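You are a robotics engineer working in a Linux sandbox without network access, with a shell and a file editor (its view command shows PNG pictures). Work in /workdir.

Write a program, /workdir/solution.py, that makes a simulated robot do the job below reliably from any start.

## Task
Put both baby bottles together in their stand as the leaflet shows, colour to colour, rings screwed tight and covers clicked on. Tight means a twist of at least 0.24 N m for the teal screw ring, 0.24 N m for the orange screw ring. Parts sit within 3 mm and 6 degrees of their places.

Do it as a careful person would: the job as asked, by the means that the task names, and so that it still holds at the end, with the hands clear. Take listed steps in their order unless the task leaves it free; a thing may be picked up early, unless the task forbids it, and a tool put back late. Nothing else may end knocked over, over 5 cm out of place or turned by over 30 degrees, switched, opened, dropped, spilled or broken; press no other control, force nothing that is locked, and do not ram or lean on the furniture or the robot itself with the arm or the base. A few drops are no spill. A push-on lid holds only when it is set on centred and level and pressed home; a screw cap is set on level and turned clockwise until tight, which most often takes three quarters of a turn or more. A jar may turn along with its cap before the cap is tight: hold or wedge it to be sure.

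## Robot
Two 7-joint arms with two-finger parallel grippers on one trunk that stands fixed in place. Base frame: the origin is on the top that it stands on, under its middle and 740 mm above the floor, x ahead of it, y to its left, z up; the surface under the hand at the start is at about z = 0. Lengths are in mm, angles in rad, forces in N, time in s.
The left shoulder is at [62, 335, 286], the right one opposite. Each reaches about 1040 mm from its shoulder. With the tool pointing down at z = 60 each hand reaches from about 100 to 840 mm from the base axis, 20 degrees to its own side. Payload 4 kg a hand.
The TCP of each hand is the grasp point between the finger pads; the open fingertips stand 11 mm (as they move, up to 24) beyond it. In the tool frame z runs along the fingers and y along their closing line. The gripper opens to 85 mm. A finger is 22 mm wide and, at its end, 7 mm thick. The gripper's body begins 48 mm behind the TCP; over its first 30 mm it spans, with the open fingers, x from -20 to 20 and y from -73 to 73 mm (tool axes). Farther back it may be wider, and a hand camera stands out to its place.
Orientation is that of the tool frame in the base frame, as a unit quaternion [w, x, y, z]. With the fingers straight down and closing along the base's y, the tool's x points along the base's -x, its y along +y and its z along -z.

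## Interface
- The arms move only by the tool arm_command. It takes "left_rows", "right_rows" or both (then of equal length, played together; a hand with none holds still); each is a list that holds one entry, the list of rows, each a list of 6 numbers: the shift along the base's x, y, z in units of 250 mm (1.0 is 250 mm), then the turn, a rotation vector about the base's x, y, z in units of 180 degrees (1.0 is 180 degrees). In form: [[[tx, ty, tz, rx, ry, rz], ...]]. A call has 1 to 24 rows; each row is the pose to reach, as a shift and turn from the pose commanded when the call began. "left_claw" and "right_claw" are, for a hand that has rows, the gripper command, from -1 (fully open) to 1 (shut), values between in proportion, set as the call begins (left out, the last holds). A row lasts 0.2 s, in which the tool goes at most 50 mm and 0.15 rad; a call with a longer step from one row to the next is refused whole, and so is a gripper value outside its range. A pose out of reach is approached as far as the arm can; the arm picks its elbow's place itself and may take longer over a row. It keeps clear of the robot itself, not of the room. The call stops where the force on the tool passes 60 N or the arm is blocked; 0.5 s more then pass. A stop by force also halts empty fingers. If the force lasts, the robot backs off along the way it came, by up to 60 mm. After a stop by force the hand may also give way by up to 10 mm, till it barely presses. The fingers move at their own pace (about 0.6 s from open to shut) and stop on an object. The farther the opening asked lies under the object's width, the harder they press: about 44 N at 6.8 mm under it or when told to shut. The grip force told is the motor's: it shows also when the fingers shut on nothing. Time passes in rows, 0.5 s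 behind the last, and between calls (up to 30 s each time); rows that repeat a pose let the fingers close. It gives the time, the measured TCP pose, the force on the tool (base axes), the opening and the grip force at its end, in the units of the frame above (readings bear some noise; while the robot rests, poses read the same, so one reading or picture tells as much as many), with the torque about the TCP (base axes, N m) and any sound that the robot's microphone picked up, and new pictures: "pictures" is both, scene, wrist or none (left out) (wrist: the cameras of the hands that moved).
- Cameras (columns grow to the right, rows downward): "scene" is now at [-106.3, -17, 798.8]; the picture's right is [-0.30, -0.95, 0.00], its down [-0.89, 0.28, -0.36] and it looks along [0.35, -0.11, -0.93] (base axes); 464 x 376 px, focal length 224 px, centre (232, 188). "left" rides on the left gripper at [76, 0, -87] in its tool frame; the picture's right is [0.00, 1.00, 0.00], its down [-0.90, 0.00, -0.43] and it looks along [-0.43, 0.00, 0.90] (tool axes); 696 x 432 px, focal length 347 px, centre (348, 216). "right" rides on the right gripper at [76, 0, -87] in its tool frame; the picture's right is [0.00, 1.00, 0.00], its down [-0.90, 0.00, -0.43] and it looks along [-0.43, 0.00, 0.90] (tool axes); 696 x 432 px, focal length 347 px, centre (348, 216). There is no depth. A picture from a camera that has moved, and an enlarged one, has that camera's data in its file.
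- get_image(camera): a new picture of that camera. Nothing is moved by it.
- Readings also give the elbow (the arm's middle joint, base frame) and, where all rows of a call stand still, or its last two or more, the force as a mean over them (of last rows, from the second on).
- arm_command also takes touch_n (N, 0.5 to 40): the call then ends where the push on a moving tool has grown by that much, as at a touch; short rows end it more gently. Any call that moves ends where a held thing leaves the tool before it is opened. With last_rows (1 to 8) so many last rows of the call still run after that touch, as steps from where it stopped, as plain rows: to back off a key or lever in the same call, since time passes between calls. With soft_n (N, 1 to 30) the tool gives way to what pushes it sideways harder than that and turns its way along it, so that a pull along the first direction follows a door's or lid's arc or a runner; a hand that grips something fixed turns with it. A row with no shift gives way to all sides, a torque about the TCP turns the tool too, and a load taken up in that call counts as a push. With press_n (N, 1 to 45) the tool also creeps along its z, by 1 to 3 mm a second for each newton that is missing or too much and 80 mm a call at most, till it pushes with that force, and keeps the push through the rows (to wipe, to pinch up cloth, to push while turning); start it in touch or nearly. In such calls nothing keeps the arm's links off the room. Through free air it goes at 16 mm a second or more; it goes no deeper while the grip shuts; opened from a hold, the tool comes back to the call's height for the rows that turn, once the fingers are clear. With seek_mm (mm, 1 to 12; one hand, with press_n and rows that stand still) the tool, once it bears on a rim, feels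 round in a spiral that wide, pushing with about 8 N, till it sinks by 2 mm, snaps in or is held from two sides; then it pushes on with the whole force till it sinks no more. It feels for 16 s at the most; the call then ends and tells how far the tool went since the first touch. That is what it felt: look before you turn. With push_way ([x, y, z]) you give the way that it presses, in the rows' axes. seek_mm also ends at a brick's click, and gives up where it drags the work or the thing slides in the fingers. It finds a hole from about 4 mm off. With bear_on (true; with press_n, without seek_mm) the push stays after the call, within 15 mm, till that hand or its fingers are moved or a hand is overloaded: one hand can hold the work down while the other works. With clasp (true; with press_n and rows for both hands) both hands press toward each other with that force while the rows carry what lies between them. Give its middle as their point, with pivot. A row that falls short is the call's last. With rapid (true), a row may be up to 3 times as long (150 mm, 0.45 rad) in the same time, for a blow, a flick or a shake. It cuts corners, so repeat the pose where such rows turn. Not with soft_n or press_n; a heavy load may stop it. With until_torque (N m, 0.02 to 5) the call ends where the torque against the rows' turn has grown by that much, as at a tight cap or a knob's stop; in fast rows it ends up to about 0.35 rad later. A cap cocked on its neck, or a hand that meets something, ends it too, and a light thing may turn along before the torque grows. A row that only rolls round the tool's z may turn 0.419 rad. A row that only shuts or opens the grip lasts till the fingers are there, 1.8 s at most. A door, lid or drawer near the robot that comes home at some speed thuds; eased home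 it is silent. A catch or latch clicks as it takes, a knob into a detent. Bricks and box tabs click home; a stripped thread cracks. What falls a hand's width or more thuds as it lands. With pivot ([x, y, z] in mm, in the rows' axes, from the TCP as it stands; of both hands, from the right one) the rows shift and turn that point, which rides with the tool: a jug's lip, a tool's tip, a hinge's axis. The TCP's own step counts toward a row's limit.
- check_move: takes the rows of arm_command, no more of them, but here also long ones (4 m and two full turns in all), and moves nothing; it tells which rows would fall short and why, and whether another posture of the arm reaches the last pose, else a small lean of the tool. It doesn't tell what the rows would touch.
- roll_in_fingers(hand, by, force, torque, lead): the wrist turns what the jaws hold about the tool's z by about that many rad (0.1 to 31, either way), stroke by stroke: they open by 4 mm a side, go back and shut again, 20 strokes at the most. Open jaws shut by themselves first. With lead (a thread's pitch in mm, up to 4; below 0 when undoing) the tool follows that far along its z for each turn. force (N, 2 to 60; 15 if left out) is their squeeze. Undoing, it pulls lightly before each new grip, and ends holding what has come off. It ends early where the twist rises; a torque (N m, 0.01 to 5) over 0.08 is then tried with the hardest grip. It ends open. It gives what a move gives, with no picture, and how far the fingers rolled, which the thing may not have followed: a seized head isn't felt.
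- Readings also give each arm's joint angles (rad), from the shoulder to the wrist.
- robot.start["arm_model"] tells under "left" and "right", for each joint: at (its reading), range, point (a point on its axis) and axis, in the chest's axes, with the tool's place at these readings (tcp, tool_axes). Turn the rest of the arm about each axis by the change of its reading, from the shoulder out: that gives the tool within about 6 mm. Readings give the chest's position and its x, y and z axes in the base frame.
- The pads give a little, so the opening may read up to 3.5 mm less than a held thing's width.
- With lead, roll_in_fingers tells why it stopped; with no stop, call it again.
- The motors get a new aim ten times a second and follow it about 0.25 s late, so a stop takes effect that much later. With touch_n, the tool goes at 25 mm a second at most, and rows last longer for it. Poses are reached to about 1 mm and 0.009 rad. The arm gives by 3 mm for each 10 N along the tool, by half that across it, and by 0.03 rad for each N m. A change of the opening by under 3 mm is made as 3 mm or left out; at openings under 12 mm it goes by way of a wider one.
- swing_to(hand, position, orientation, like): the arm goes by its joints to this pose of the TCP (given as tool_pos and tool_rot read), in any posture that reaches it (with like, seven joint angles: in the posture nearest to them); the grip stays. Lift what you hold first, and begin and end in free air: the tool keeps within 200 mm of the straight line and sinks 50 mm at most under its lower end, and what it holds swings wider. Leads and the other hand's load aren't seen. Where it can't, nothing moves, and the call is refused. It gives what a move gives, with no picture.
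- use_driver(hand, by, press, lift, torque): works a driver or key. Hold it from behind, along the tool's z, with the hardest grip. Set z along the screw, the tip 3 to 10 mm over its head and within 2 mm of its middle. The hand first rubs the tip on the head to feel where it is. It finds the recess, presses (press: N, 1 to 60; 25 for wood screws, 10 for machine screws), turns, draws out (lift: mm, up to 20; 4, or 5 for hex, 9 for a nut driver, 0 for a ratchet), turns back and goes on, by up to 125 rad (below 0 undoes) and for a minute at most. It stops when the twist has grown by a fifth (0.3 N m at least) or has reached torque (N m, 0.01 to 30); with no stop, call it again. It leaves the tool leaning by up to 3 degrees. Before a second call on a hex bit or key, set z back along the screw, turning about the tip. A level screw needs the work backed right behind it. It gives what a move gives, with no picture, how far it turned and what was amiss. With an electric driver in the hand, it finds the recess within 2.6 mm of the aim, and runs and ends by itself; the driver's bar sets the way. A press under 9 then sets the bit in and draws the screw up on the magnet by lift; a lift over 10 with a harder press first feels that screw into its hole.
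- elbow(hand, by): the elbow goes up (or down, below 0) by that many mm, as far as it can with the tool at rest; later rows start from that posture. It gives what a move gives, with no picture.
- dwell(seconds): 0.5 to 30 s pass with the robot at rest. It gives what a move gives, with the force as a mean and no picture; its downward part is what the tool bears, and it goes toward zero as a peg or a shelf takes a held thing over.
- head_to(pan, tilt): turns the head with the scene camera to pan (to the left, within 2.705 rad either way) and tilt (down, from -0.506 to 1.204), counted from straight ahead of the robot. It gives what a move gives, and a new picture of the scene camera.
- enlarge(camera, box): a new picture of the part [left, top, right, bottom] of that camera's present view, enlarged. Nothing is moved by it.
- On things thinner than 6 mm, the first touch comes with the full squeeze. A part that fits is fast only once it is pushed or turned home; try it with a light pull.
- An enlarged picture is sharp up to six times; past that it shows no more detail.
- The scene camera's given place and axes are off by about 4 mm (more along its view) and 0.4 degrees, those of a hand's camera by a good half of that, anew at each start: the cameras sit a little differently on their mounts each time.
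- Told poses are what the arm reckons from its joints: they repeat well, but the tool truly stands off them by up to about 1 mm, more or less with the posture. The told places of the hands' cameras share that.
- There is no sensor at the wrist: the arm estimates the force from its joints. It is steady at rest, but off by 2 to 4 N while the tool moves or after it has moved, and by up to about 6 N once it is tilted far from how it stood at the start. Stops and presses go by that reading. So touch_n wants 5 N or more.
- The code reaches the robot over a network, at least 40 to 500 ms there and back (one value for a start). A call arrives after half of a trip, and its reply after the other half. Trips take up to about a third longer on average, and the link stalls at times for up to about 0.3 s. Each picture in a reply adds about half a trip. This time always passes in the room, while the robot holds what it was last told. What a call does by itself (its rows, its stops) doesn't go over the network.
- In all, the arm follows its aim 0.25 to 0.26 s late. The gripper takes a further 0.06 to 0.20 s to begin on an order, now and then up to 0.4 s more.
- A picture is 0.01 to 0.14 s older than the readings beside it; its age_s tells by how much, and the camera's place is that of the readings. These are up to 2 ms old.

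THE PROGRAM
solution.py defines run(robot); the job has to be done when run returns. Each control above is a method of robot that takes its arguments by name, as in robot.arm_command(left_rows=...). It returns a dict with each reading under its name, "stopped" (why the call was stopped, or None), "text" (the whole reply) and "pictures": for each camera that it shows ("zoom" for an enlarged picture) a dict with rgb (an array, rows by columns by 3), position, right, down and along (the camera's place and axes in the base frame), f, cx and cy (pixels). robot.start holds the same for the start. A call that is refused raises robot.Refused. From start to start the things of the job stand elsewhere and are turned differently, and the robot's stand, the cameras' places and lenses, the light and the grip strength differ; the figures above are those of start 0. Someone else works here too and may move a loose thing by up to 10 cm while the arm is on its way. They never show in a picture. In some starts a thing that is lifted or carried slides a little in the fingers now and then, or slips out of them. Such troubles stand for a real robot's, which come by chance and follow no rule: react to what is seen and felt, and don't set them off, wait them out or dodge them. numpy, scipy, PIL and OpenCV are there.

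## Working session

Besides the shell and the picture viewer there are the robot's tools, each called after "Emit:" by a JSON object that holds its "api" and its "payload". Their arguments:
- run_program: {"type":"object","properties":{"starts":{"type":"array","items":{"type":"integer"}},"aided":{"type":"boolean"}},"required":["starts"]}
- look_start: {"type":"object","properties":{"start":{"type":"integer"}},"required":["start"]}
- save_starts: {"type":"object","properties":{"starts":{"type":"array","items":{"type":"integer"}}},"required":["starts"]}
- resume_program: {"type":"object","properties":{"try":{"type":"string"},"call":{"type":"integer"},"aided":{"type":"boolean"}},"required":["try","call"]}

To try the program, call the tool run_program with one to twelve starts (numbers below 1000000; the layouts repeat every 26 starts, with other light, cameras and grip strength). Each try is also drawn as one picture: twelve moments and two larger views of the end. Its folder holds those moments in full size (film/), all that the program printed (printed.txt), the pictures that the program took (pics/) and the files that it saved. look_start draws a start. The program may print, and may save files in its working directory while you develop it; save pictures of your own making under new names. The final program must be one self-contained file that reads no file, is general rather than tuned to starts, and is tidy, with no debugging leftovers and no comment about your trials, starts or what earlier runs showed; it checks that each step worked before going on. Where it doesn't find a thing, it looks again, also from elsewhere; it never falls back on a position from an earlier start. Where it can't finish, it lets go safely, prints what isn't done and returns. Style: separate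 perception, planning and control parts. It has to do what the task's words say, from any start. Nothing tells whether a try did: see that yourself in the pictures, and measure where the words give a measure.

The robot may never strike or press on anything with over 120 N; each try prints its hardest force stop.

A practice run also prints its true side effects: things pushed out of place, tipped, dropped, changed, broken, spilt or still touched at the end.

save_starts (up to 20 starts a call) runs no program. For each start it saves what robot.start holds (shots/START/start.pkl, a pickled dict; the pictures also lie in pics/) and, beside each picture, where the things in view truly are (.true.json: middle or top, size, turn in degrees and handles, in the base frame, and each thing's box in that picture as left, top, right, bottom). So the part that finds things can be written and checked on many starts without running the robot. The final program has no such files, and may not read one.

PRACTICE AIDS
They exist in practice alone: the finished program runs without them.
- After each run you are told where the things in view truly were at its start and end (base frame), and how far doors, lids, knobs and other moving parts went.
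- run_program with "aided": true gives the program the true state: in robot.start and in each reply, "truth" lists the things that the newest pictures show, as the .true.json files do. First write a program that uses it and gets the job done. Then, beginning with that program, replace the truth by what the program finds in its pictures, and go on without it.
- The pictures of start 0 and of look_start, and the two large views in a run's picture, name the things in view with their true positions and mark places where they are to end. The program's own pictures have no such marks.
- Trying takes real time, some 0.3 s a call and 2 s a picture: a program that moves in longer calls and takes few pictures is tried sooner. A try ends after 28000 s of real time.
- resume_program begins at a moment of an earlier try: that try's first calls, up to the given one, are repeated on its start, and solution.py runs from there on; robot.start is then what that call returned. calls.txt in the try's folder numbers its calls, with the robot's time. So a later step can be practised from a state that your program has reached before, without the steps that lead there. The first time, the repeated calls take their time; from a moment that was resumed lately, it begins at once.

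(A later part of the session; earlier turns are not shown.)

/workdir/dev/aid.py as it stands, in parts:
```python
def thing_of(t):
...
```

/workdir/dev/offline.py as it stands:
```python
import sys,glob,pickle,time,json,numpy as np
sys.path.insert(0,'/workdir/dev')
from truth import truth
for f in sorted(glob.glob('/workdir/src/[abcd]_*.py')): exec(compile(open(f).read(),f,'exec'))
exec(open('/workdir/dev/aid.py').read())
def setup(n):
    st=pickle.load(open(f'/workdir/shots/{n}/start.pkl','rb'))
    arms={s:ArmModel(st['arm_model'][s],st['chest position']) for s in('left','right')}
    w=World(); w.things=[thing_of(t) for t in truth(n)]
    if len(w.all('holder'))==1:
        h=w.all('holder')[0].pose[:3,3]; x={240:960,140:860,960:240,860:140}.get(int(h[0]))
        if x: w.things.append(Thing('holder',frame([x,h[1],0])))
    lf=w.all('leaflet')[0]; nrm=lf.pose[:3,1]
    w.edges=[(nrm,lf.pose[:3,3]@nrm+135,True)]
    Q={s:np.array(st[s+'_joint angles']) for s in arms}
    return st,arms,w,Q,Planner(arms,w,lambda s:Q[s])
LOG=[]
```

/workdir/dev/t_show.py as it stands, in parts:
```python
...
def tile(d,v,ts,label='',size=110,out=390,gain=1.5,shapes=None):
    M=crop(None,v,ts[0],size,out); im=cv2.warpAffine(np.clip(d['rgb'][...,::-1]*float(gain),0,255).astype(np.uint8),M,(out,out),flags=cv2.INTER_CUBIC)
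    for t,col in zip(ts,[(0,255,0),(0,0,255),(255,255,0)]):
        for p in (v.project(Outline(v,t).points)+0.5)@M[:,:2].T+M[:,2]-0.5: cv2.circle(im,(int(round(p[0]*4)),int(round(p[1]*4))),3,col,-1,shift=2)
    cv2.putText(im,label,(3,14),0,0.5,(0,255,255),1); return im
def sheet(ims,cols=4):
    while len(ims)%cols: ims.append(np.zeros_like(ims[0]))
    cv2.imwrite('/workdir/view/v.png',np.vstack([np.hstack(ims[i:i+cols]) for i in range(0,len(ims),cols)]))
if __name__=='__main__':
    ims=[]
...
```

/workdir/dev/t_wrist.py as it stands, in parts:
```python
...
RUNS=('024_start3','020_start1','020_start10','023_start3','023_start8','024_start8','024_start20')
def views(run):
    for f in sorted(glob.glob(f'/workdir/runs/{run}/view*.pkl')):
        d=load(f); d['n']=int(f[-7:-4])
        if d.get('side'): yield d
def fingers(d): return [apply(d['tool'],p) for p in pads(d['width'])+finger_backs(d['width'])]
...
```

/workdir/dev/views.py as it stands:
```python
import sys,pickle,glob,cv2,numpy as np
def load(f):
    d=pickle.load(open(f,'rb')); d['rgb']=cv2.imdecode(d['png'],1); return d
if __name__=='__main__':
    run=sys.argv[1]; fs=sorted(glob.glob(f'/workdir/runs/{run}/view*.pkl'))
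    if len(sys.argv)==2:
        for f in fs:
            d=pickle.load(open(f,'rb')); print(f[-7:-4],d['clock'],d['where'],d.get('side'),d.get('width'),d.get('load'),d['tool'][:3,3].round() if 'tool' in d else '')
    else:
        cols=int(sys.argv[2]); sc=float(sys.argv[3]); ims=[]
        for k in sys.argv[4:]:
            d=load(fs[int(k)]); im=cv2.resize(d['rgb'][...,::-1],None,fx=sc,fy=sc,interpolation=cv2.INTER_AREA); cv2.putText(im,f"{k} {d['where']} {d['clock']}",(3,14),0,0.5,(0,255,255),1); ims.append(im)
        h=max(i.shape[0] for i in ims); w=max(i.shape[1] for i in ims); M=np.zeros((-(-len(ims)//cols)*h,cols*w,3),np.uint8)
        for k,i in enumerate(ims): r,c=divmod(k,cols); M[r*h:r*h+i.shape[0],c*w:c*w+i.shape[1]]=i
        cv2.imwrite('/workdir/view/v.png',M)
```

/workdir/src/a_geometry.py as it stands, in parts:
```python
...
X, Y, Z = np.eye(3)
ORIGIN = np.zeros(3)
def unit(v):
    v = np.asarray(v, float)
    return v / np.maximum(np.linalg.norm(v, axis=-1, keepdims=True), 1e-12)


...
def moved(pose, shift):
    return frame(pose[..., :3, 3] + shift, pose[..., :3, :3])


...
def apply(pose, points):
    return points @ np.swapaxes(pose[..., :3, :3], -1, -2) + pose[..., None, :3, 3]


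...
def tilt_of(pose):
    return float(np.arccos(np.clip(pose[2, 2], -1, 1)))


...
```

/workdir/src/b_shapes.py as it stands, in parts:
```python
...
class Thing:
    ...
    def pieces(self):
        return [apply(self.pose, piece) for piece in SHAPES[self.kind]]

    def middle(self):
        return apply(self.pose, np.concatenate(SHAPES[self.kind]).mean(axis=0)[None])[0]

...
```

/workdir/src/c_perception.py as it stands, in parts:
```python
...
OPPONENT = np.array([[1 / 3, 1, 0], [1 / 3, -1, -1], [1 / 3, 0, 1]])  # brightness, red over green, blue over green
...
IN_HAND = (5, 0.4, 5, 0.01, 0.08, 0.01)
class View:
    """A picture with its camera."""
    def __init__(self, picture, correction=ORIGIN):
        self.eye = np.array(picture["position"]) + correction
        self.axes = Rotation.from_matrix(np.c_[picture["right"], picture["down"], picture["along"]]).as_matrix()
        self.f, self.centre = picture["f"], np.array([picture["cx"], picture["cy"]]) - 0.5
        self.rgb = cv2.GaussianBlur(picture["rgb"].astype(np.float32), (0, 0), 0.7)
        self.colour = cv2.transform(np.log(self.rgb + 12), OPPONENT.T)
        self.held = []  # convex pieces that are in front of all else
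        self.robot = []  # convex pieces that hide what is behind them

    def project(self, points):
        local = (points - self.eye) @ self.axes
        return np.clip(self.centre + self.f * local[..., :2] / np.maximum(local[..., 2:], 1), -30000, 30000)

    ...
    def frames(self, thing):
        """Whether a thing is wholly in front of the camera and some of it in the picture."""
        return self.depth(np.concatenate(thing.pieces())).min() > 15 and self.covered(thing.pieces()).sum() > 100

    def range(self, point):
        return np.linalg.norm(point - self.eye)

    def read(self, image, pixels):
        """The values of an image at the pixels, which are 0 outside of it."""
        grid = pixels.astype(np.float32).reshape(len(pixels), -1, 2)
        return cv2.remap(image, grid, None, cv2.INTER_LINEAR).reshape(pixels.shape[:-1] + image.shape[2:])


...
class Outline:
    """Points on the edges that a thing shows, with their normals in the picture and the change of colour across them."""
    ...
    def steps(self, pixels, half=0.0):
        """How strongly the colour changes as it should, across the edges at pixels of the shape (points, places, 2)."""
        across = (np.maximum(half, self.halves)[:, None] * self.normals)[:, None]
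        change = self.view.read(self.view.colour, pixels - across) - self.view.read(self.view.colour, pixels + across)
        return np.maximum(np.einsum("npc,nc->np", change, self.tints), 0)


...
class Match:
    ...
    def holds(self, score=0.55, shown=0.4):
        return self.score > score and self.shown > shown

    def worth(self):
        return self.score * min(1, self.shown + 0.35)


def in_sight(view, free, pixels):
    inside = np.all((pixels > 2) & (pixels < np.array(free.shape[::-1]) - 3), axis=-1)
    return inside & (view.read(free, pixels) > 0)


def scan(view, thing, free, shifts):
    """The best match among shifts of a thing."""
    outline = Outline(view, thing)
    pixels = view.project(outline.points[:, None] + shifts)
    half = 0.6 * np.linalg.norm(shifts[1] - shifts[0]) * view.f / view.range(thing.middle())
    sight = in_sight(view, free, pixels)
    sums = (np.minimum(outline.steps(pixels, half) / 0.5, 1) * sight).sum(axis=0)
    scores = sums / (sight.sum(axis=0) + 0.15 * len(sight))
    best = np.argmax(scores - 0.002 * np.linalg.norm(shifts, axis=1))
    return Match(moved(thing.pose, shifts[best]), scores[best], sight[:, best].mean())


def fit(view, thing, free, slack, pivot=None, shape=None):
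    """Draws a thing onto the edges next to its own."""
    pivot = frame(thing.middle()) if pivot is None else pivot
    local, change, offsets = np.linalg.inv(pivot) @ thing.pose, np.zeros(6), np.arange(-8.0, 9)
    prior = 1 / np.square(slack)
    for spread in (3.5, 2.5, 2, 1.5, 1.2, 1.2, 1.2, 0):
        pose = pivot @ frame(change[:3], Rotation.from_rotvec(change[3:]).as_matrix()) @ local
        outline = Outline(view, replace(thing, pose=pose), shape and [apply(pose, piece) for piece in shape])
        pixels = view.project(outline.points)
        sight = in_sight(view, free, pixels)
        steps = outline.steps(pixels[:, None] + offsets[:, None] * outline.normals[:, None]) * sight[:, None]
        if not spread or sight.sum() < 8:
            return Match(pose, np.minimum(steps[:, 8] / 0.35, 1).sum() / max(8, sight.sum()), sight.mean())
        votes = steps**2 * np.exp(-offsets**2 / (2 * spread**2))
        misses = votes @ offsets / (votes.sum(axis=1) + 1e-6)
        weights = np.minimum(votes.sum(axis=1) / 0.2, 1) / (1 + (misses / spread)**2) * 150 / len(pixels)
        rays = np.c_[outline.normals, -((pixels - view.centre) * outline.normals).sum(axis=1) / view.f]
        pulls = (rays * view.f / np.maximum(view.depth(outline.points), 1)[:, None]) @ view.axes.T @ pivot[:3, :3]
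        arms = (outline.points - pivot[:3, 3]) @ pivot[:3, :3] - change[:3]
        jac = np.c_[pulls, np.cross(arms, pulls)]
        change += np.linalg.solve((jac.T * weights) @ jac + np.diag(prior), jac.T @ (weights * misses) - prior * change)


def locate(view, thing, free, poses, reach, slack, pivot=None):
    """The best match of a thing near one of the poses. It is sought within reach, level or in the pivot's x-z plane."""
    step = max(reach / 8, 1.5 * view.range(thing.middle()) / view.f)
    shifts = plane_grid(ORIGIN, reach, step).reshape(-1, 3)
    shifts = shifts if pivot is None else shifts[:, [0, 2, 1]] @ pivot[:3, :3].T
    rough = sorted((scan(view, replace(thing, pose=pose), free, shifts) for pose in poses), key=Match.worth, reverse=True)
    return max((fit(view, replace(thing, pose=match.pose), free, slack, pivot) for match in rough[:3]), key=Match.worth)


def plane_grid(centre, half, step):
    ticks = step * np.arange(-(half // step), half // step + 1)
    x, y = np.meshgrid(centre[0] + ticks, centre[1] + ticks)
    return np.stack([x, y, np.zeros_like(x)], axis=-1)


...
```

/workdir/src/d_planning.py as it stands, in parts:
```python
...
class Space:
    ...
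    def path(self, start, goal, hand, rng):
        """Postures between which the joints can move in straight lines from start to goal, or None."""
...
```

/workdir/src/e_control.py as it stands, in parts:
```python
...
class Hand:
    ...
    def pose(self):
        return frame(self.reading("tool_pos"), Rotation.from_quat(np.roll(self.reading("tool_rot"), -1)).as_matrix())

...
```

View /workdir/view/v.png

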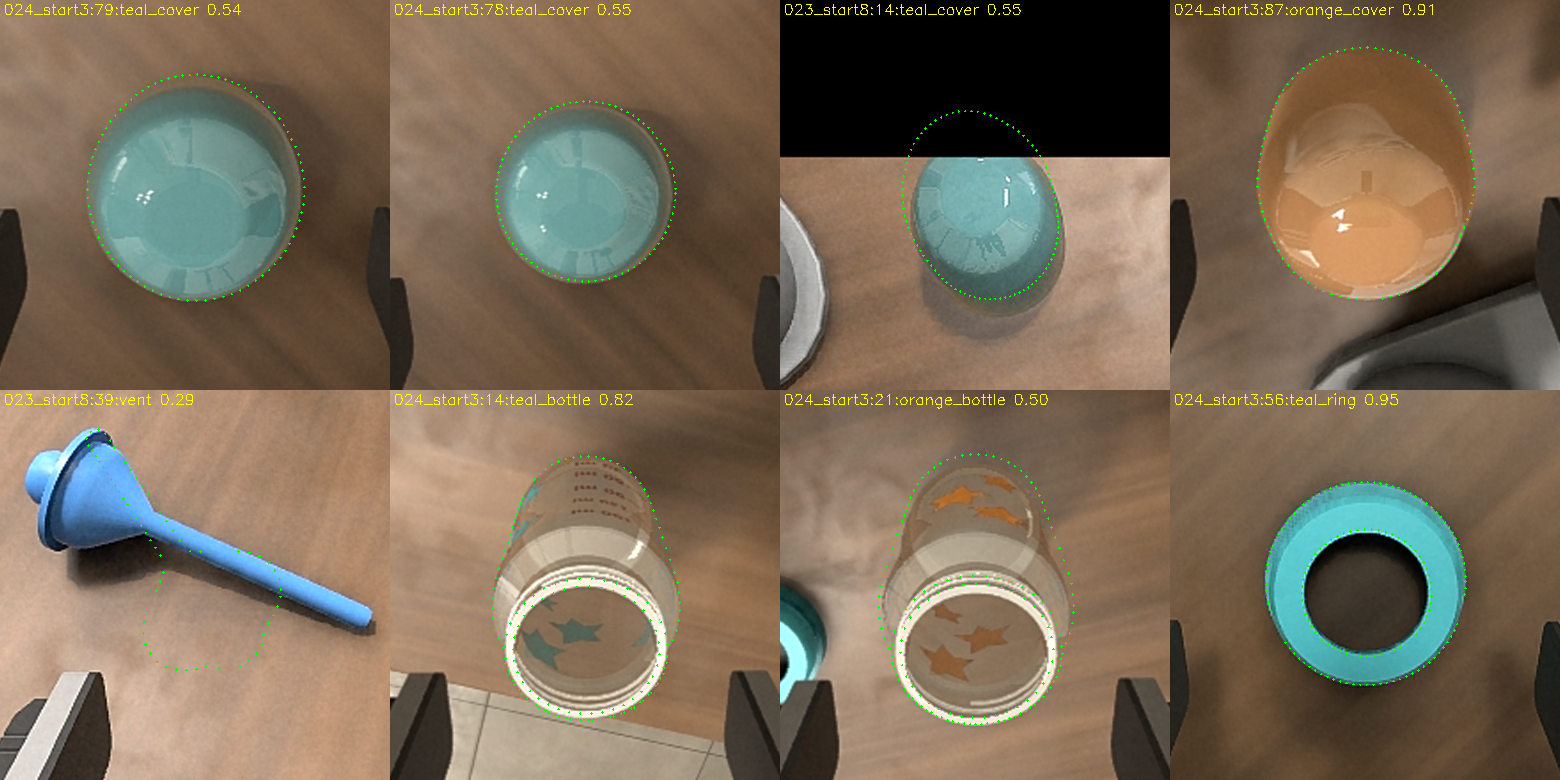

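```bash
cd /workdir; python - <<'EOF'
s=open('src/c_perception.py').read()
a=s.index('def scan('); b=s.index('def fit(')
s=s[:a]+'''def scan(view, thing, free, shifts):
    """The best matches of a thing on a grid of shifts."""
    outline, flat = Outline(view, thing), shifts.reshape(-1, 3)
    pixels = view.project(outline.points[:, None] + flat)
    half = 0.6 * np.linalg.norm(flat[1] - flat[0]) * view.f / view.range(thing.middle())
    sight = in_sight(view, free, pixels)
    sums = (np.minimum(outline.steps(pixels, half) / 0.6, 1) * sight).sum(axis=0)
    scores = sums / (sight.sum(axis=0) + 0.15 * len(sight)) - 0.03 * np.linalg.norm(flat, axis=1) / np.abs(flat).max()
    peaks = np.flatnonzero(scores == ndimage.maximum_filter(scores.reshape(shifts.shape[:2]), 3).ravel())
    return [Match(moved(thing.pose, flat[i]), scores[i], sight[:, i].mean()) for i in peaks[np.argsort(-scores[peaks])[:3]]]


'''+s[b:]
a=s.index('def locate('); b=s.index('def plane_grid(')
s=s[:a]+'''def locate(view, thing, free, poses, reach, slack, pivot=None):
    """The best match of a thing near one of the poses. It is sought within reach, level or in the pivot's x-z plane."""
    step = min(reach / 2, max(reach / 10, 1.5 * view.range(thing.middle()) / view.f))
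    shifts = plane_grid(ORIGIN, reach, step)
    shifts = shifts if pivot is None else shifts[..., [0, 2, 1]] @ pivot[:3, :3].T
    rough = [match for pose in poses if view.frames(replace(thing, pose=pose))
             for match in scan(view, replace(thing, pose=pose), free, shifts)]
    rough = sorted(rough, key=Match.worth, reverse=True)[:4]
    fine = [fit(view, replace(thing, pose=match.pose), free, slack, pivot)
            for match in rough if match.worth() >= 0.75 * rough[0].worth()]
    return max(fine, key=Match.worth, default=Match(thing.pose, 0, 0))


'''+s[b:]
open('src/c_perception.py','w').write(s)
EOF
cat > dev/t_camtruth.py <<'EOF'
from t_wrist import *
out={}
for run in RUNS[:5]:
  for side in('left','right'):
    A=[];B=[];Wt=[]
    for d in views(run):
        if d['side']!=side or d['where'] not in('take','start') or d['load']: continue
        v=View(d); v.held=fingers(d); T=[thing_of(t) for t in d['truth']]; Rt=d['tool'][:3,:3]
        for t in T:
            if t.kind not in('ring','teat','holder','stand') or t.pose[2,3]>3 or v.range(t.middle())>450 or not v.frames(t): continue
            free=v.free([u for u in T if u is not t and u.kind!='leaflet'],t.middle())
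            m=locate(v,t,free,[t.pose],10,(15,15,5,.002,.002,.001))
            if not m.holds(0.85,0.9): continue
            e=(replace(t,pose=m.pose).middle()-t.middle())@Rt; r=(t.middle()-v.eye)@Rt; u=unit(r)
            P=np.eye(3)-0.85*np.outer(u,u)   # seen - true = -(c + w x r)
            K=np.array([[0,-r[2],r[1]],[r[2],0,-r[0]],[-r[1],r[0],0]])
            A.append(P@np.c_[-np.eye(3),K]); B.append(P@e)
    if len(A)<4: continue
    A=np.vstack(A);B=np.concatenate(B); pr=np.diag([1/3,1/3,1/3,1/.004,1/.004,1/.004])*0.7
    x=np.linalg.lstsq(np.vstack([A,pr]),np.r_[B,np.zeros(6)],rcond=None)[0]
    at=x[:3]+np.cross(x[3:],[-76,0,87])
    print(run,side,len(B)//3,'c',x[:3],'w deg',np.degrees(x[3:]),'correction at pads',at,'rms',round(np.std(B-A@x),2)); out[run,side]=at
pickle.dump(out,open('/workdir/dev/camtruth.pkl','wb'))
EOF
cd dev; OMP_NUM_THREADS=1 python t_camtruth.py; cd ..; OMP_NUM_THREADS=1 python dev/t_cal.py 2>&1 | grep start
```

```text
024_start3 left 4 c [-0.32 -2.74 -2.31] w deg [ 0.06 -0.03  0.03] correction at pads [-0.36 -2.86 -2.35] rms 0.32
024_start3 right 7 c [ 2.36 -0.72 -4.01] w deg [-0.1  -0.22  0.26] correction at pads [ 2.03 -0.91 -4.3 ] rms 0.55
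020_start1 left 16 c [0.43 0.51 3.74] w deg [ 0.22 -0.    0.37] correction at pads [ 0.43 -0.32  3.74] rms 0.46
020_start10 right 29 c [ 2.48  0.63 -4.16] w deg [ 0.23  0.11 -0.13] correction at pads [ 2.65  0.46 -4.01] rms 0.55
023_start3 right 49 c [ 2.78 -1.16 -6.53] w deg [-0.34 -0.08  0.24] correction at pads [ 2.66 -0.95 -6.63] rms 0.58
023_start8 right 4 c [-0.53 -1.31 -1.11] w deg [ 0.08 -0.01  0.02] correction at pads [-0.54 -1.45 -1.12] rms 0.51
024_start3 left 10 [ 0.03  1.8  -0.36] [0.48 0.39 1.33]
024_start3 right 33 [-1.58  0.18  2.84] [0.74 0.41 1.6 ]
020_start1 left 26 [ 0.74  0.46 -4.09] [0.79 0.26 0.65]
020_start1 right 7 [ 1.16 -0.17 -2.24] [0.65 0.31 0.99]
023_start3 left 1 [0.88 2.06 0.14] [0. 0. 0.]
023_start3 right 28 [-1.78  0.13  2.68] [0.31 0.21 0.27]
023_start8 left 3 [ 0.26 -2.01 -3.45] [0.35 0.68 0.21]
023_start8 right 15 [-2.02 -0.76 -3.26] [1.04 0.33 0.75]
024_start8 left 1 [-0.43 -0.92 -3.45] [0. 0. 0.]
024_start8 right 4 [-0.81 -0.74 -3.03] [0.73 0.21 0.73]
```

```bash
cd /workdir
cat > dev/t_hand.py <<'EOF'
from t_show import *
CT=pickle.load(open('/workdir/dev/camtruth.pkl','rb')); CT['024_start3','right']=np.array([2.4,-.9,-5.0]);CT['023_start3','right']=CT['024_start3','right']
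H={'vent':106,'teat':35.7,'ring':20.4,'cover':47,'bottle':106.3}
def hv(run,d):
    v=View(d,d['tool'][:3,:3]@CT.get((run,d['side']),ORIGIN)); v.held=fingers(d); return v
if __name__=='__main__':
  rng=np.random.default_rng(0); ims=[]
  for run in RUNS[:4]:
    for d in views(run):
        if not d['load'] or d['load'][0] not in sys.argv[1:] or (run,d['side']) not in CT: continue
        kind,col=d['load']; v=hv(run,d); tool=d['tool']; t=Thing(kind,tool@d['hold'],col)
        mid=apply(t.pose,H[kind]/2*Z[None])[0]; c=min((np.array(r['centre']) for r in d['truth'] if thing_of(r).kind==kind),key=lambda c:np.linalg.norm(c-mid))
        t.pose=moved(t.pose,c-mid); p=moved(t.pose,tool[:3,:3]@(rng.uniform(-6,6,3)*(1,0,1)))
        m=locate(v,replace(t,pose=p),v.free(),[p],10,IN_HAND,tool)
        e=(apply(m.pose,H[kind]/2*Z[None])[0]-c)@tool[:3,:3]
        print(run,d['n'],t,'%.2f %.2f'%(m.score,m.shown),e,'pitch %.3f'%((tool[:3,:3].T@np.cross(t.pose[:3,2],m.pose[:3,2]))[1]))
        ims.append(tile(d,v,[replace(t,pose=m.pose)],f'{run} {d["n"]} {m.score:.2f}',size=120,out=310))
  sheet(ims[::max(1,len(ims)//15)][:15],5)
EOF
cd dev; OMP_NUM_THREADS=1 python t_hand.py ring cover
```

```text
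024_start3 57 teal ring 0.88 0.89 [-2.09 -0.69  1.  ] pitch 0.056
024_start3 58 teal ring 0.93 0.89 [-3.53 -0.41  2.28] pitch 0.053
024_start3 59 teal ring 0.94 0.89 [-3.14 -0.2   2.75] pitch 0.041
024_start3 60 teal ring 0.97 0.89 [-3.07 -0.43  2.03] pitch 0.049
024_start3 68 orange ring 0.84 0.91 [-2.39  0.25  2.99] pitch 0.036
024_start3 69 orange ring 0.97 0.91 [-1.92  0.32  3.33] pitch -0.029
024_start3 70 orange ring 0.96 0.91 [-1.72 -0.03  3.35] pitch -0.030
024_start3 71 orange ring 0.97 0.92 [-2.71  0.06  3.33] pitch -0.041
024_start3 80 teal cover 0.66 0.72 [-3.9   0.05  5.96] pitch 0.084
024_start3 81 teal cover 0.70 0.73 [-5.03 -0.64  6.3 ] pitch 0.092
024_start3 82 teal cover 0.54 0.70 [-2.07 -0.94  4.29] pitch 0.138
024_start3 83 teal cover 0.76 0.71 [ 1.43 -0.17  0.56] pitch 0.073
024_start3 88 orange cover 0.82 0.67 [ 0.91 -0.32  1.9 ] pitch -0.083
024_start3 89 orange cover 0.95 0.67 [-0.45 -0.94  3.45] pitch -0.095
024_start3 90 orange cover 0.91 0.68 [-0.98 -0.74  3.6 ] pitch -0.067
024_start3 91 orange cover 0.70 0.72 [-1.65 -0.54  3.96] pitch 0.072
020_start1 60 teal ring 0.82 0.85 [-0.74  0.23  1.7 ] pitch 0.028
020_start1 61 teal ring 0.75 0.85 [-0.01  0.49  1.29] pitch 0.023
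020_start1 62 teal ring 0.75 0.84 [-0.39  0.02  1.07] pitch 0.023
020_start1 63 teal ring 0.90 0.85 [-1.37 -0.05  2.43] pitch 0.025
020_start1 71 teal ring 0.67 0.84 [0.73 0.01 0.72] pitch 0.024
020_start1 72 teal ring 0.68 0.84 [0.56 0.19 1.24] pitch 0.027
020_start1 73 teal ring 0.68 0.85 [1.04 0.01 1.93] pitch 0.029
020_start1 74 teal ring 0.67 0.84 [0.27 0.22 2.13] pitch 0.011
020_start1 80 teal ring 0.68 0.85 [0.02 0.54 1.68] pitch 0.026
020_start1 81 teal ring 0.69 0.84 [0.44 0.46 2.  ] pitch 0.026
020_start1 82 teal ring 0.69 0.84 [0.14 0.59 1.61] pitch 0.024
020_start1 83 teal ring 0.69 0.83 [1.01 0.07 1.52] pitch 0.022
020_start10 74 teal ring 0.91 0.86 [-1.89  0.02  2.74] pitch -0.014
020_start10 75 teal ring 0.87 0.86 [-1.07 -0.4   2.3 ] pitch -0.002
020_start10 76 teal ring 0.86 0.86 [-0.96 -0.03  1.87] pitch -0.014
020_start10 77 teal ring 0.92 0.85 [-1.03 -0.12  1.52] pitch 0.029
020_start10 84 orange ring 0.85 0.89 [-2.39  0.16  2.67] pitch -0.000
020_start10 85 orange ring 0.86 0.89 [-2.9  -0.28  3.77] pitch 0.007
020_start10 86 orange ring 0.87 0.89 [-3.07  0.31  2.76] pitch -0.004
020_start10 87 orange ring 0.96 0.90 [-3.64  0.42  3.17] pitch -0.044
```

View /workdir/view/v.png

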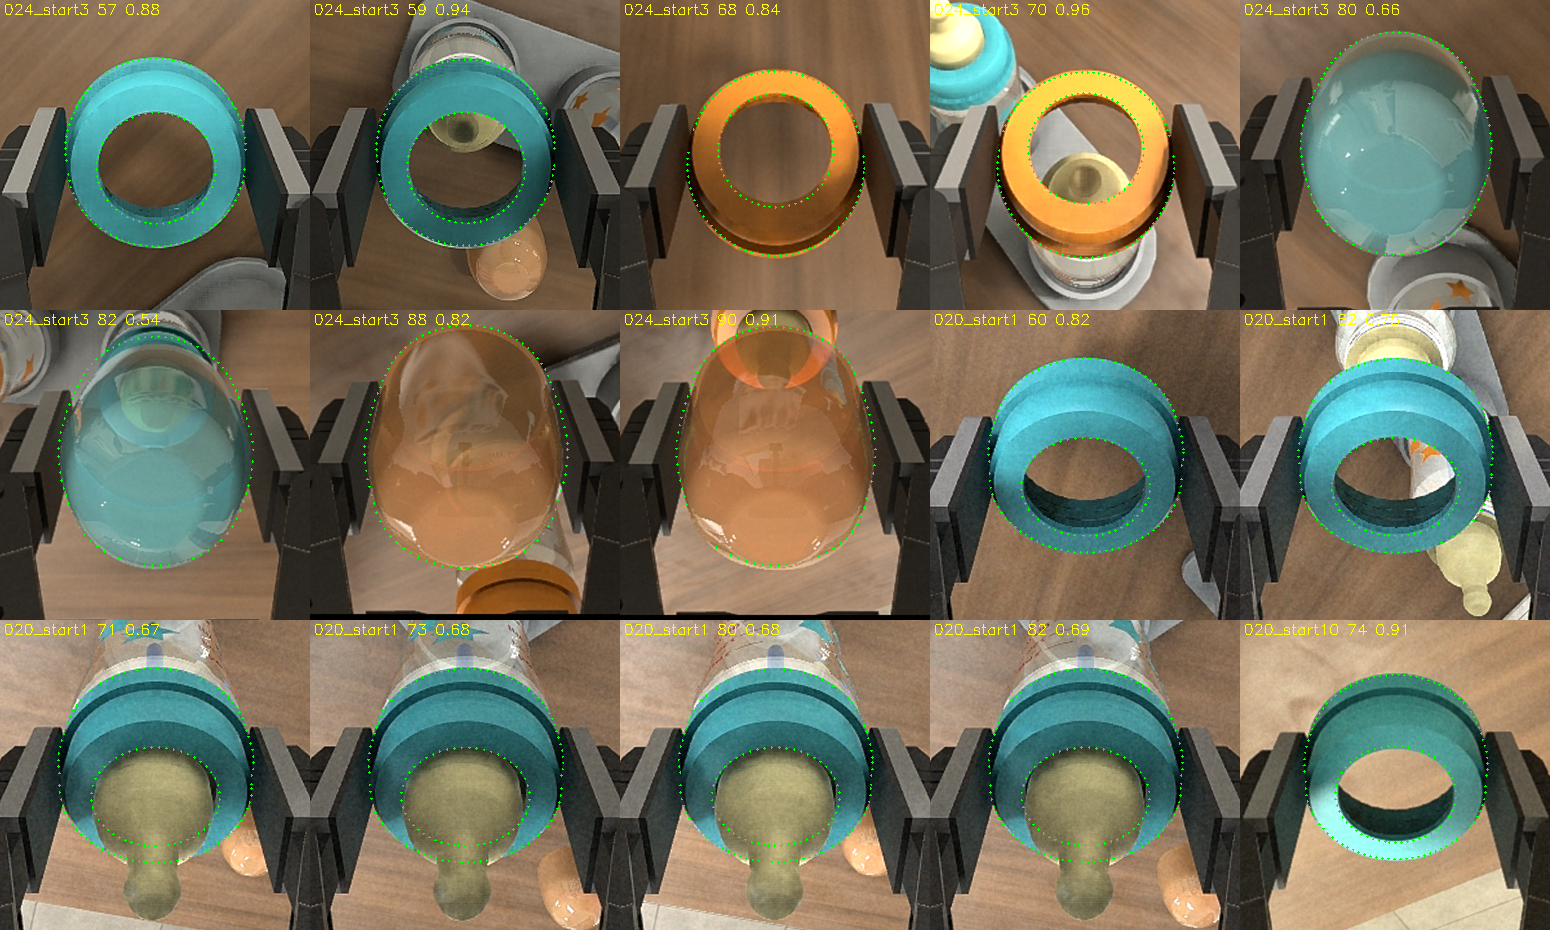

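```bash
cd /workdir; cat > dev/t_scale.py <<'EOF'
from t_hand import *
R={}
for run in RUNS[:4]:
    for d in views(run):
        if (run,d['side']) not in CT: continue
        v=hv(run,d); T=[thing_of(t) for t in d['truth']]
        if d['load']: v.held+=Thing(d['load'][0],d['tool']@d['hold']).pieces()
        for t in T:
            if t.kind=='leaflet' or t.pose[2,3]>6 or v.range(t.middle())>420 or not v.frames(t) or (d['load'] and t.kind==d['load'][0]): continue
            free=v.free([u for u in T if u is not t and u.kind!='leaflet'],t.middle())
            m=locate(v,t,free,[t.pose],5,(15,15,15,.002,.002,.05 if t.kind=='vent' else .001))
            if not m.holds(0.7,0.9): continue
            e=replace(t,pose=m.pose).middle()-t.middle(); r=t.middle()-v.eye
            R.setdefault(str(t),[]).append((np.linalg.norm(r),e@unit(r),np.linalg.norm(e-unit(r)*(e@unit(r))),RUNS.index(run)))
for k,r in R.items():
    r=np.array(r); print(k,len(r),'lateral',round(np.median(r[:,2]),2),end='  ')
    for lo,hi in((0,190),(190,260),(260,330),(330,420)):
        s=r[(r[:,0]>lo)&(r[:,0]<=hi)]
        if len(s): print('| r%.0f n%d %.1f+-%.1f (%.1f%%)'%(s[:,0].mean(),len(s),np.median(s[:,1]),s[:,1].std(),100*np.median(s[:,1]/s[:,0])),end=' ')
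    print()
EOF
cd dev; OMP_NUM_THREADS=1 python t_scale.py
```

```text
teal cover 14 lateral 0.92  | r227 n4 3.0+-0.9 (1.5%) | r290 n4 6.4+-2.0 (2.2%) | r364 n6 12.3+-8.4 (3.3%) 
orange cover 37 lateral 0.99  | r158 n2 3.0+-0.3 (1.9%) | r249 n7 1.2+-2.5 (0.5%) | r295 n18 1.7+-4.8 (0.6%) | r375 n10 1.5+-6.1 (0.4%) 
teal bottle 8 lateral 1.08  | r208 n6 1.0+-0.8 (0.5%) | r321 n2 5.4+-0.0 (1.7%) 
teal ring 57 lateral 0.59  | r173 n13 2.5+-0.8 (1.5%) | r215 n6 3.4+-1.0 (1.6%) | r304 n31 9.7+-2.0 (3.2%) | r377 n7 7.3+-2.6 (1.9%) 
teat 78 lateral 0.86  | r171 n21 -1.1+-0.9 (-0.7%) | r235 n7 -1.4+-0.9 (-0.5%) | r301 n12 -3.8+-1.7 (-1.3%) | r399 n38 -4.4+-2.5 (-1.1%) 
orange bottle 5 lateral 0.85  | r218 n5 1.1+-0.6 (0.6%) 
vent 51 lateral 1.86  | r165 n6 -0.6+-0.7 (-0.4%) | r198 n6 -0.9+-0.9 (-0.5%) | r312 n32 -4.5+-1.5 (-1.4%) | r371 n7 -4.6+-4.8 (-1.3%) 
holder 6 lateral 0.57  | r303 n3 -2.0+-2.9 (-0.6%) | r386 n3 -5.1+-3.8 (-1.3%) 
orange ring 28 lateral 1.98  | r170 n3 4.3+-3.5 (2.7%) | r209 n3 3.7+-1.1 (1.8%) | r298 n1 4.6+-0.0 (1.5%) | r386 n21 6.0+-6.0 (1.7%) 
```

```bash
cd /workdir; python - <<'EOF'
import sys; sys.path.insert(0,'dev')
from views import load
d=load('runs/024_start3/view003.pkl')
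for t in d['truth']: print({k:v for k,v in t.items() if k in('name','size','foot_top_z','centre')})
EOF
cat > dev/t_prof.py <<'EOF'
from t_hand import *
# mean edge offset (mm, + = true edge is outside of the model) by height/radius of the model point, thing fixed at true range
kind=sys.argv[1]; R={}
for run in RUNS[:4]:
    for d in views(run):
        if (run,d['side']) not in CT: continue
        v=hv(run,d); T=[thing_of(t) for t in d['truth']]
        if d['load']: v.held+=Thing(d['load'][0],d['tool']@d['hold']).pieces()
        for t in T:
            if t.kind!=kind or t.pose[2,3]>6 or v.range(t.middle())>float(sys.argv[2]) or not v.frames(t) or (d['load'] and t.kind==d['load'][0]): continue
            free=v.free([u for u in T if u is not t and u.kind!='leaflet'],t.middle())
            m=locate(v,t,free,[t.pose],5,(15,15,.1,.002,.002,.05 if t.kind=='vent' else .001))
            if not m.holds(0.6,0.8): continue
            t=replace(t,pose=m.pose); o=Outline(v,t); o.halves[:]=1.0; off=np.arange(-4,4.1,.25); px=v.project(o.points)
            st=o.steps(px[:,None]+off[:,None]*o.normals[:,None]); loc=apply(np.linalg.inv(t.pose),o.points)
            if kind=='stand': loc[:,0]=np.abs(loc[:,0])-48
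            for s,l,p,ok in zip(st,loc,o.points,in_sight(v,free,px)):
                if ok and s.max()>0.2:
                    w=np.maximum(s-0.6*s.max(),0); key=(round(l[2]/4)*4,round(np.hypot(*l[:2]))) if kind!='stand' or l[2]>30 else (0,0)
                    R.setdefault(key,[]).append((w@off/w.sum()*v.range(p)/v.f))
for k in sorted(R):
    if len(R[k])>40: print(kind,'h,r',k,len(R[k]),np.percentile(R[k],[25,50,75]))
EOF
cd dev; for k in "ring 260" "teat 260" "bottle 260" "cover 260" "vent 260" "stand 400"; do OMP_NUM_THREADS=1 python t_prof.py $k; done
```

```text
{'name': 'bottle stand', 'centre': [610.0, -57.0, 17.0], 'size': [180.0, 84.0, 34.0], 'foot_top_z': [0.0, 34.0]}
{'name': 'teal star bottle', 'centre': [482.0, -317.0, 53.0], 'size': [54.0, 54.0, 106.0], 'foot_top_z': [0.0, 106.0]}
{'name': 'vent tube', 'centre': [337.0, -57.0, 12.0], 'size': [38.0, 38.0, 106.0], 'foot_top_z': [-16.0, 40.0]}
{'name': 'bottle teat', 'centre': [305.0, -182.0, 18.0], 'size': [38.0, 38.0, 36.0], 'foot_top_z': [0.0, 36.0]}
{'name': 'orange star bottle', 'centre': [594.0, -171.0, 53.0], 'size': [54.0, 54.0, 106.0], 'foot_top_z': [0.0, 106.0]}
{'name': 'vent tube', 'centre': [720.0, -227.0, 12.0], 'size': [38.0, 38.0, 106.0], 'foot_top_z': [-16.0, 40.0]}
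{'name': 'bottle teat', 'centre': [821.0, -108.0, 18.0], 'size': [38.0, 38.0, 36.0], 'foot_top_z': [0.0, 36.0]}
{'name': 'teal screw ring', 'centre': [493.0, -195.0, 10.0], 'size': [53.0, 53.0, 20.0], 'foot_top_z': [0.0, 20.0]}
{'name': 'teal bottle cover', 'centre': [444.0, 32.0, 24.0], 'size': [54.0, 54.0, 47.0], 'foot_top_z': [0.0, 47.0]}
{'name': 'orange screw ring', 'centre': [1001.0, -168.0, 10.0], 'size': [53.0, 53.0, 20.0], 'foot_top_z': [0.0, 20.0]}
{'name': 'orange bottle cover', 'centre': [599.0, 51.0, 24.0], 'size': [54.0, 54.0, 47.0], 'foot_top_z': [0.0, 47.0]}
ring h,r (0, 26) 875 [-0.24 -0.05  0.1 ]
ring h,r (8, 26) 465 [-0.62 -0.25 -0.06]
ring h,r (20, 16) 1410 [1.03 1.34 1.6 ]
ring h,r (20, 24) 894 [-0.33 -0.17 -0.05]
teat h,r (0, 19) 851 [0.01 0.14 0.27]
teat h,r (4, 19) 1195 [0.06 0.18 0.29]
teat h,r (16, 13) 52 [0.19 0.27 0.44]
teat h,r (32, 5) 122 [-0.1   0.06  0.15]
bottle h,r (4, 27) 151 [-2.86 -2.58 -1.3 ]
bottle h,r (76, 27) 45 [-0.98 -0.6  -0.2 ]
bottle h,r (80, 27) 58 [-0.73 -0.42 -0.11]
bottle h,r (84, 26) 125 [-0.41 -0.17  0.01]
bottle h,r (108, 18) 412 [0.26 0.38 0.49]
bottle h,r (108, 20) 651 [-0.22 -0.11  0.09]
cover h,r (0, 27) 469 [-0.46 -0.15  0.36]
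cover h,r (16, 27) 86 [-1.44 -0.94 -0.69]
cover h,r (24, 26) 156 [-0.68 -0.4  -0.14]
cover h,r (28, 25) 42 [-0.55 -0.44  0.05]
cover h,r (32, 25) 83 [-0.8  -0.32  0.13]
cover h,r (40, 20) 239 [-0.65 -0.23  0.12]
vent h,r (0, 3) 45 [-0.8  -0.67 -0.48]
vent h,r (92, 19) 96 [-0.35 -0.17  0.  ]
vent h,r (96, 19) 105 [-0.01  0.15  0.23]
vent h,r (104, 7) 44 [-0.02  0.14  0.24]
```

```bash
cd /workdir; grep -h -i "inhand\|slipp\|no longer" runs/02[0-4]_start*/printed.txt | head -50; cat > dev/t_slide.py <<'EOF'
from t_hand import *
for run in RUNS:
    last=None
    for d in views(run):
        if not d['load']: last=None; continue
        kind,col=d['load']; tool=d['tool']; t=Thing(kind,tool@d['hold'],col); mid=apply(t.pose,H[kind]/2*Z[None])[0]
        r=min((r for r in d['truth'] if thing_of(r).kind==kind),key=lambda r:np.linalg.norm(r['centre']-mid),default=None)
        if r is None: continue
        e=(r['centre']-mid)@tool[:3,:3]; dt=r['tilt']-np.degrees(tilt_of(t.pose))
        if np.linalg.norm(e)>2 or abs(dt)>1.6: print(run,d['n'],d['where'],t,e,round(dt,1),'width',d['width'])
EOF
cd dev; python t_slide.py
```

```text
  [132] inhand vent [ 1.4 -0.1  1.8] 80 80
  [187] inhand vent [ 1.6 -0.8  1.3] 80 80
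  [104] inhand vent [-1.3 -0.6  2.3] 2 0
178 s: the None slipped out of the right hand
196 s: the None slipped out of the right hand
257 s: the teat slipped out of the right hand
291 s: the None slipped out of the right hand
309 s: the None slipped out of the right hand
  [712] inhand orange ring [-1.7  0.   1.7] 4 0
  [101] inhand vent [3.3 4.3 2.9] 80 80
  [107] inhand vent [-0.  -2.2  6.5] 6 0
110 s: the vent slipped out of the left hand
110 s: the vent is no longer in the left hand
135 s: the vent slipped out of the left hand
137 s: the vent is no longer in the left hand
62 s: the orange bottle slipped out of the left hand
62 s: the orange bottle is no longer in the left hand
28 s: the teal bottle slipped out of the right hand
28 s: the teal bottle is no longer in the right hand
020_start1 29 take vent [ 1.36 -0.08  1.81] -0.3 width 15.9
020_start1 31 mount vent [ 1.91 -0.44  0.47] 0.9 width 15.9
020_start1 36 take vent [ 1.63 -0.76  1.29] 0.1 width 15.9
020_start1 62 mount teal ring [0.2  1.07 1.8 ] 0.9 width 52.8
020_start10 30 mount vent [-1.28 -0.58  2.26] 1.9 width 15.8
020_start10 36 take vent [ 0.09 -0.97  1.9 ] -2.1 width 15.8
020_start10 58 attempt teat [ 0.04 -0.46 -0.51] 1.9 width 28.1
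020_start10 59 put_down teat [-0.57 -0.04  0.56] 1.9 width 28.1
020_start10 87 mount orange ring [-1.67  0.01  1.68] 3.9 width 52.1
023_start8 29 take vent [3.26 4.27 2.9 ] 0.4 width 15.6
023_start8 30 mount vent [-0.02 -2.25  6.53] 5.7 width 15.2
023_start8 31 attempt vent [60.67  1.65 85.87] -0.1 width 12.8
023_start8 34 attempt vent [-111.51   26.55   87.1 ] -0.0 width 1.5
024_start8 15 attempt teal bottle [-31.35  -0.42 105.83] -0.3 width 35.2
024_start20 25 attempt orange bottle [-41.64 -68.44 217.61] 75.5 width 34.8
```

```bash
cd /workdir; cp src/c_perception.py /tmp/c_log.py; python - <<'EOF'
s=open('src/c_perception.py').read()
s=s.replace('''        change = self.view.read(self.view.colour, pixels - across) - self.view.read(self.view.colour, pixels + across)
        return np.maximum(np.einsum("npc,nc->np", change, self.tints), 0)''','''        change = self.view.read(self.view.rgb, pixels - across) - self.view.read(self.view.rgb, pixels + across)
        change /= self.view.read(self.view.level, pixels) + 12
        return np.maximum(np.einsum("npc,nc->np", change, self.tints @ OPPONENT.T), 0)''')
s=s.replace('''        self.held = []''','''        self.level = cv2.GaussianBlur(self.rgb, (0, 0), 5)
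        self.held = []''')
open('src/c_perception.py','w').write(s)
EOF
cd dev; for k in "ring 260" "teat 260" "bottle 260" "cover 260" "vent 260"; do OMP_NUM_THREADS=1 python t_prof.py $k; done;  OMP_NUM_THREADS=1 python t_scale.py
```

```text
ring h,r (0, 26) 876 [-0.28 -0.15 -0.04]
ring h,r (8, 26) 471 [-0.55 -0.31 -0.13]
ring h,r (20, 16) 1410 [0.92 1.16 1.33]
ring h,r (20, 24) 893 [-0.44 -0.3  -0.17]
teat h,r (0, 19) 852 [-0.16 -0.03  0.08]
teat h,r (4, 19) 1194 [-0.14 -0.01  0.11]
teat h,r (16, 13) 52 [-0.13  0.03  0.21]
teat h,r (32, 5) 122 [-0.26 -0.15 -0.06]
bottle h,r (4, 27) 152 [-2.82 -2.6  -1.35]
bottle h,r (80, 27) 77 [-0.82 -0.47 -0.27]
bottle h,r (84, 26) 126 [-0.99 -0.39 -0.07]
bottle h,r (108, 18) 412 [0.18 0.31 0.43]
bottle h,r (108, 20) 651 [-0.35 -0.23  0.01]
cover h,r (0, 27) 469 [-0.61 -0.31  0.  ]
cover h,r (16, 27) 86 [-1.38 -1.05 -0.73]
cover h,r (24, 26) 156 [-0.83 -0.5  -0.25]
cover h,r (28, 25) 48 [-0.74 -0.55 -0.18]
cover h,r (32, 25) 78 [-0.93 -0.62 -0.14]
cover h,r (40, 20) 233 [-0.88 -0.49 -0.2 ]
vent h,r (0, 3) 46 [-0.89 -0.79 -0.59]
vent h,r (92, 19) 106 [-0.43 -0.32 -0.06]
vent h,r (96, 19) 94 [-0.11 -0.01  0.12]
teal cover 14 lateral 1.04  | r227 n4 4.4+-0.7 (1.9%) | r290 n4 8.6+-1.2 (2.9%) | r364 n6 11.7+-7.9 (3.1%) 
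orange cover 38 lateral 1.07  | r158 n2 3.0+-0.3 (1.9%) | r249 n7 5.5+-1.0 (2.2%) | r295 n18 6.3+-3.6 (2.1%) | r378 n11 4.1+-5.1 (1.1%) 
teal bottle 8 lateral 1.06  | r208 n6 0.6+-0.5 (0.3%) | r321 n2 4.4+-0.0 (1.4%) 
teal ring 57 lateral 0.6  | r173 n13 3.0+-0.8 (1.9%) | r215 n6 3.5+-0.9 (1.7%) | r304 n31 8.3+-1.3 (2.7%) | r377 n7 7.7+-1.1 (2.0%) 
vent 52 lateral 1.8  | r165 n6 1.1+-0.5 (0.7%) | r198 n6 1.0+-0.6 (0.5%) | r312 n32 -1.8+-0.9 (-0.6%) | r373 n8 -1.1+-2.5 (-0.3%) 
teat 78 lateral 0.81  | r171 n21 0.4+-0.8 (0.3%) | r235 n7 0.7+-1.1 (0.3%) | r301 n12 -0.1+-0.8 (-0.0%) | r399 n38 1.6+-2.1 (0.4%) 
orange bottle 5 lateral 0.84  | r218 n5 0.9+-0.5 (0.5%) 
holder 6 lateral 0.64  | r303 n3 0.4+-2.1 (0.1%) | r386 n3 -0.5+-3.4 (-0.1%) 
orange ring 28 lateral 2.06  | r170 n3 4.5+-2.4 (2.8%) | r209 n3 5.0+-0.8 (2.5%) | r298 n1 7.0+-0.0 (2.3%) | r386 n21 9.4+-1.9 (2.6%) 
```

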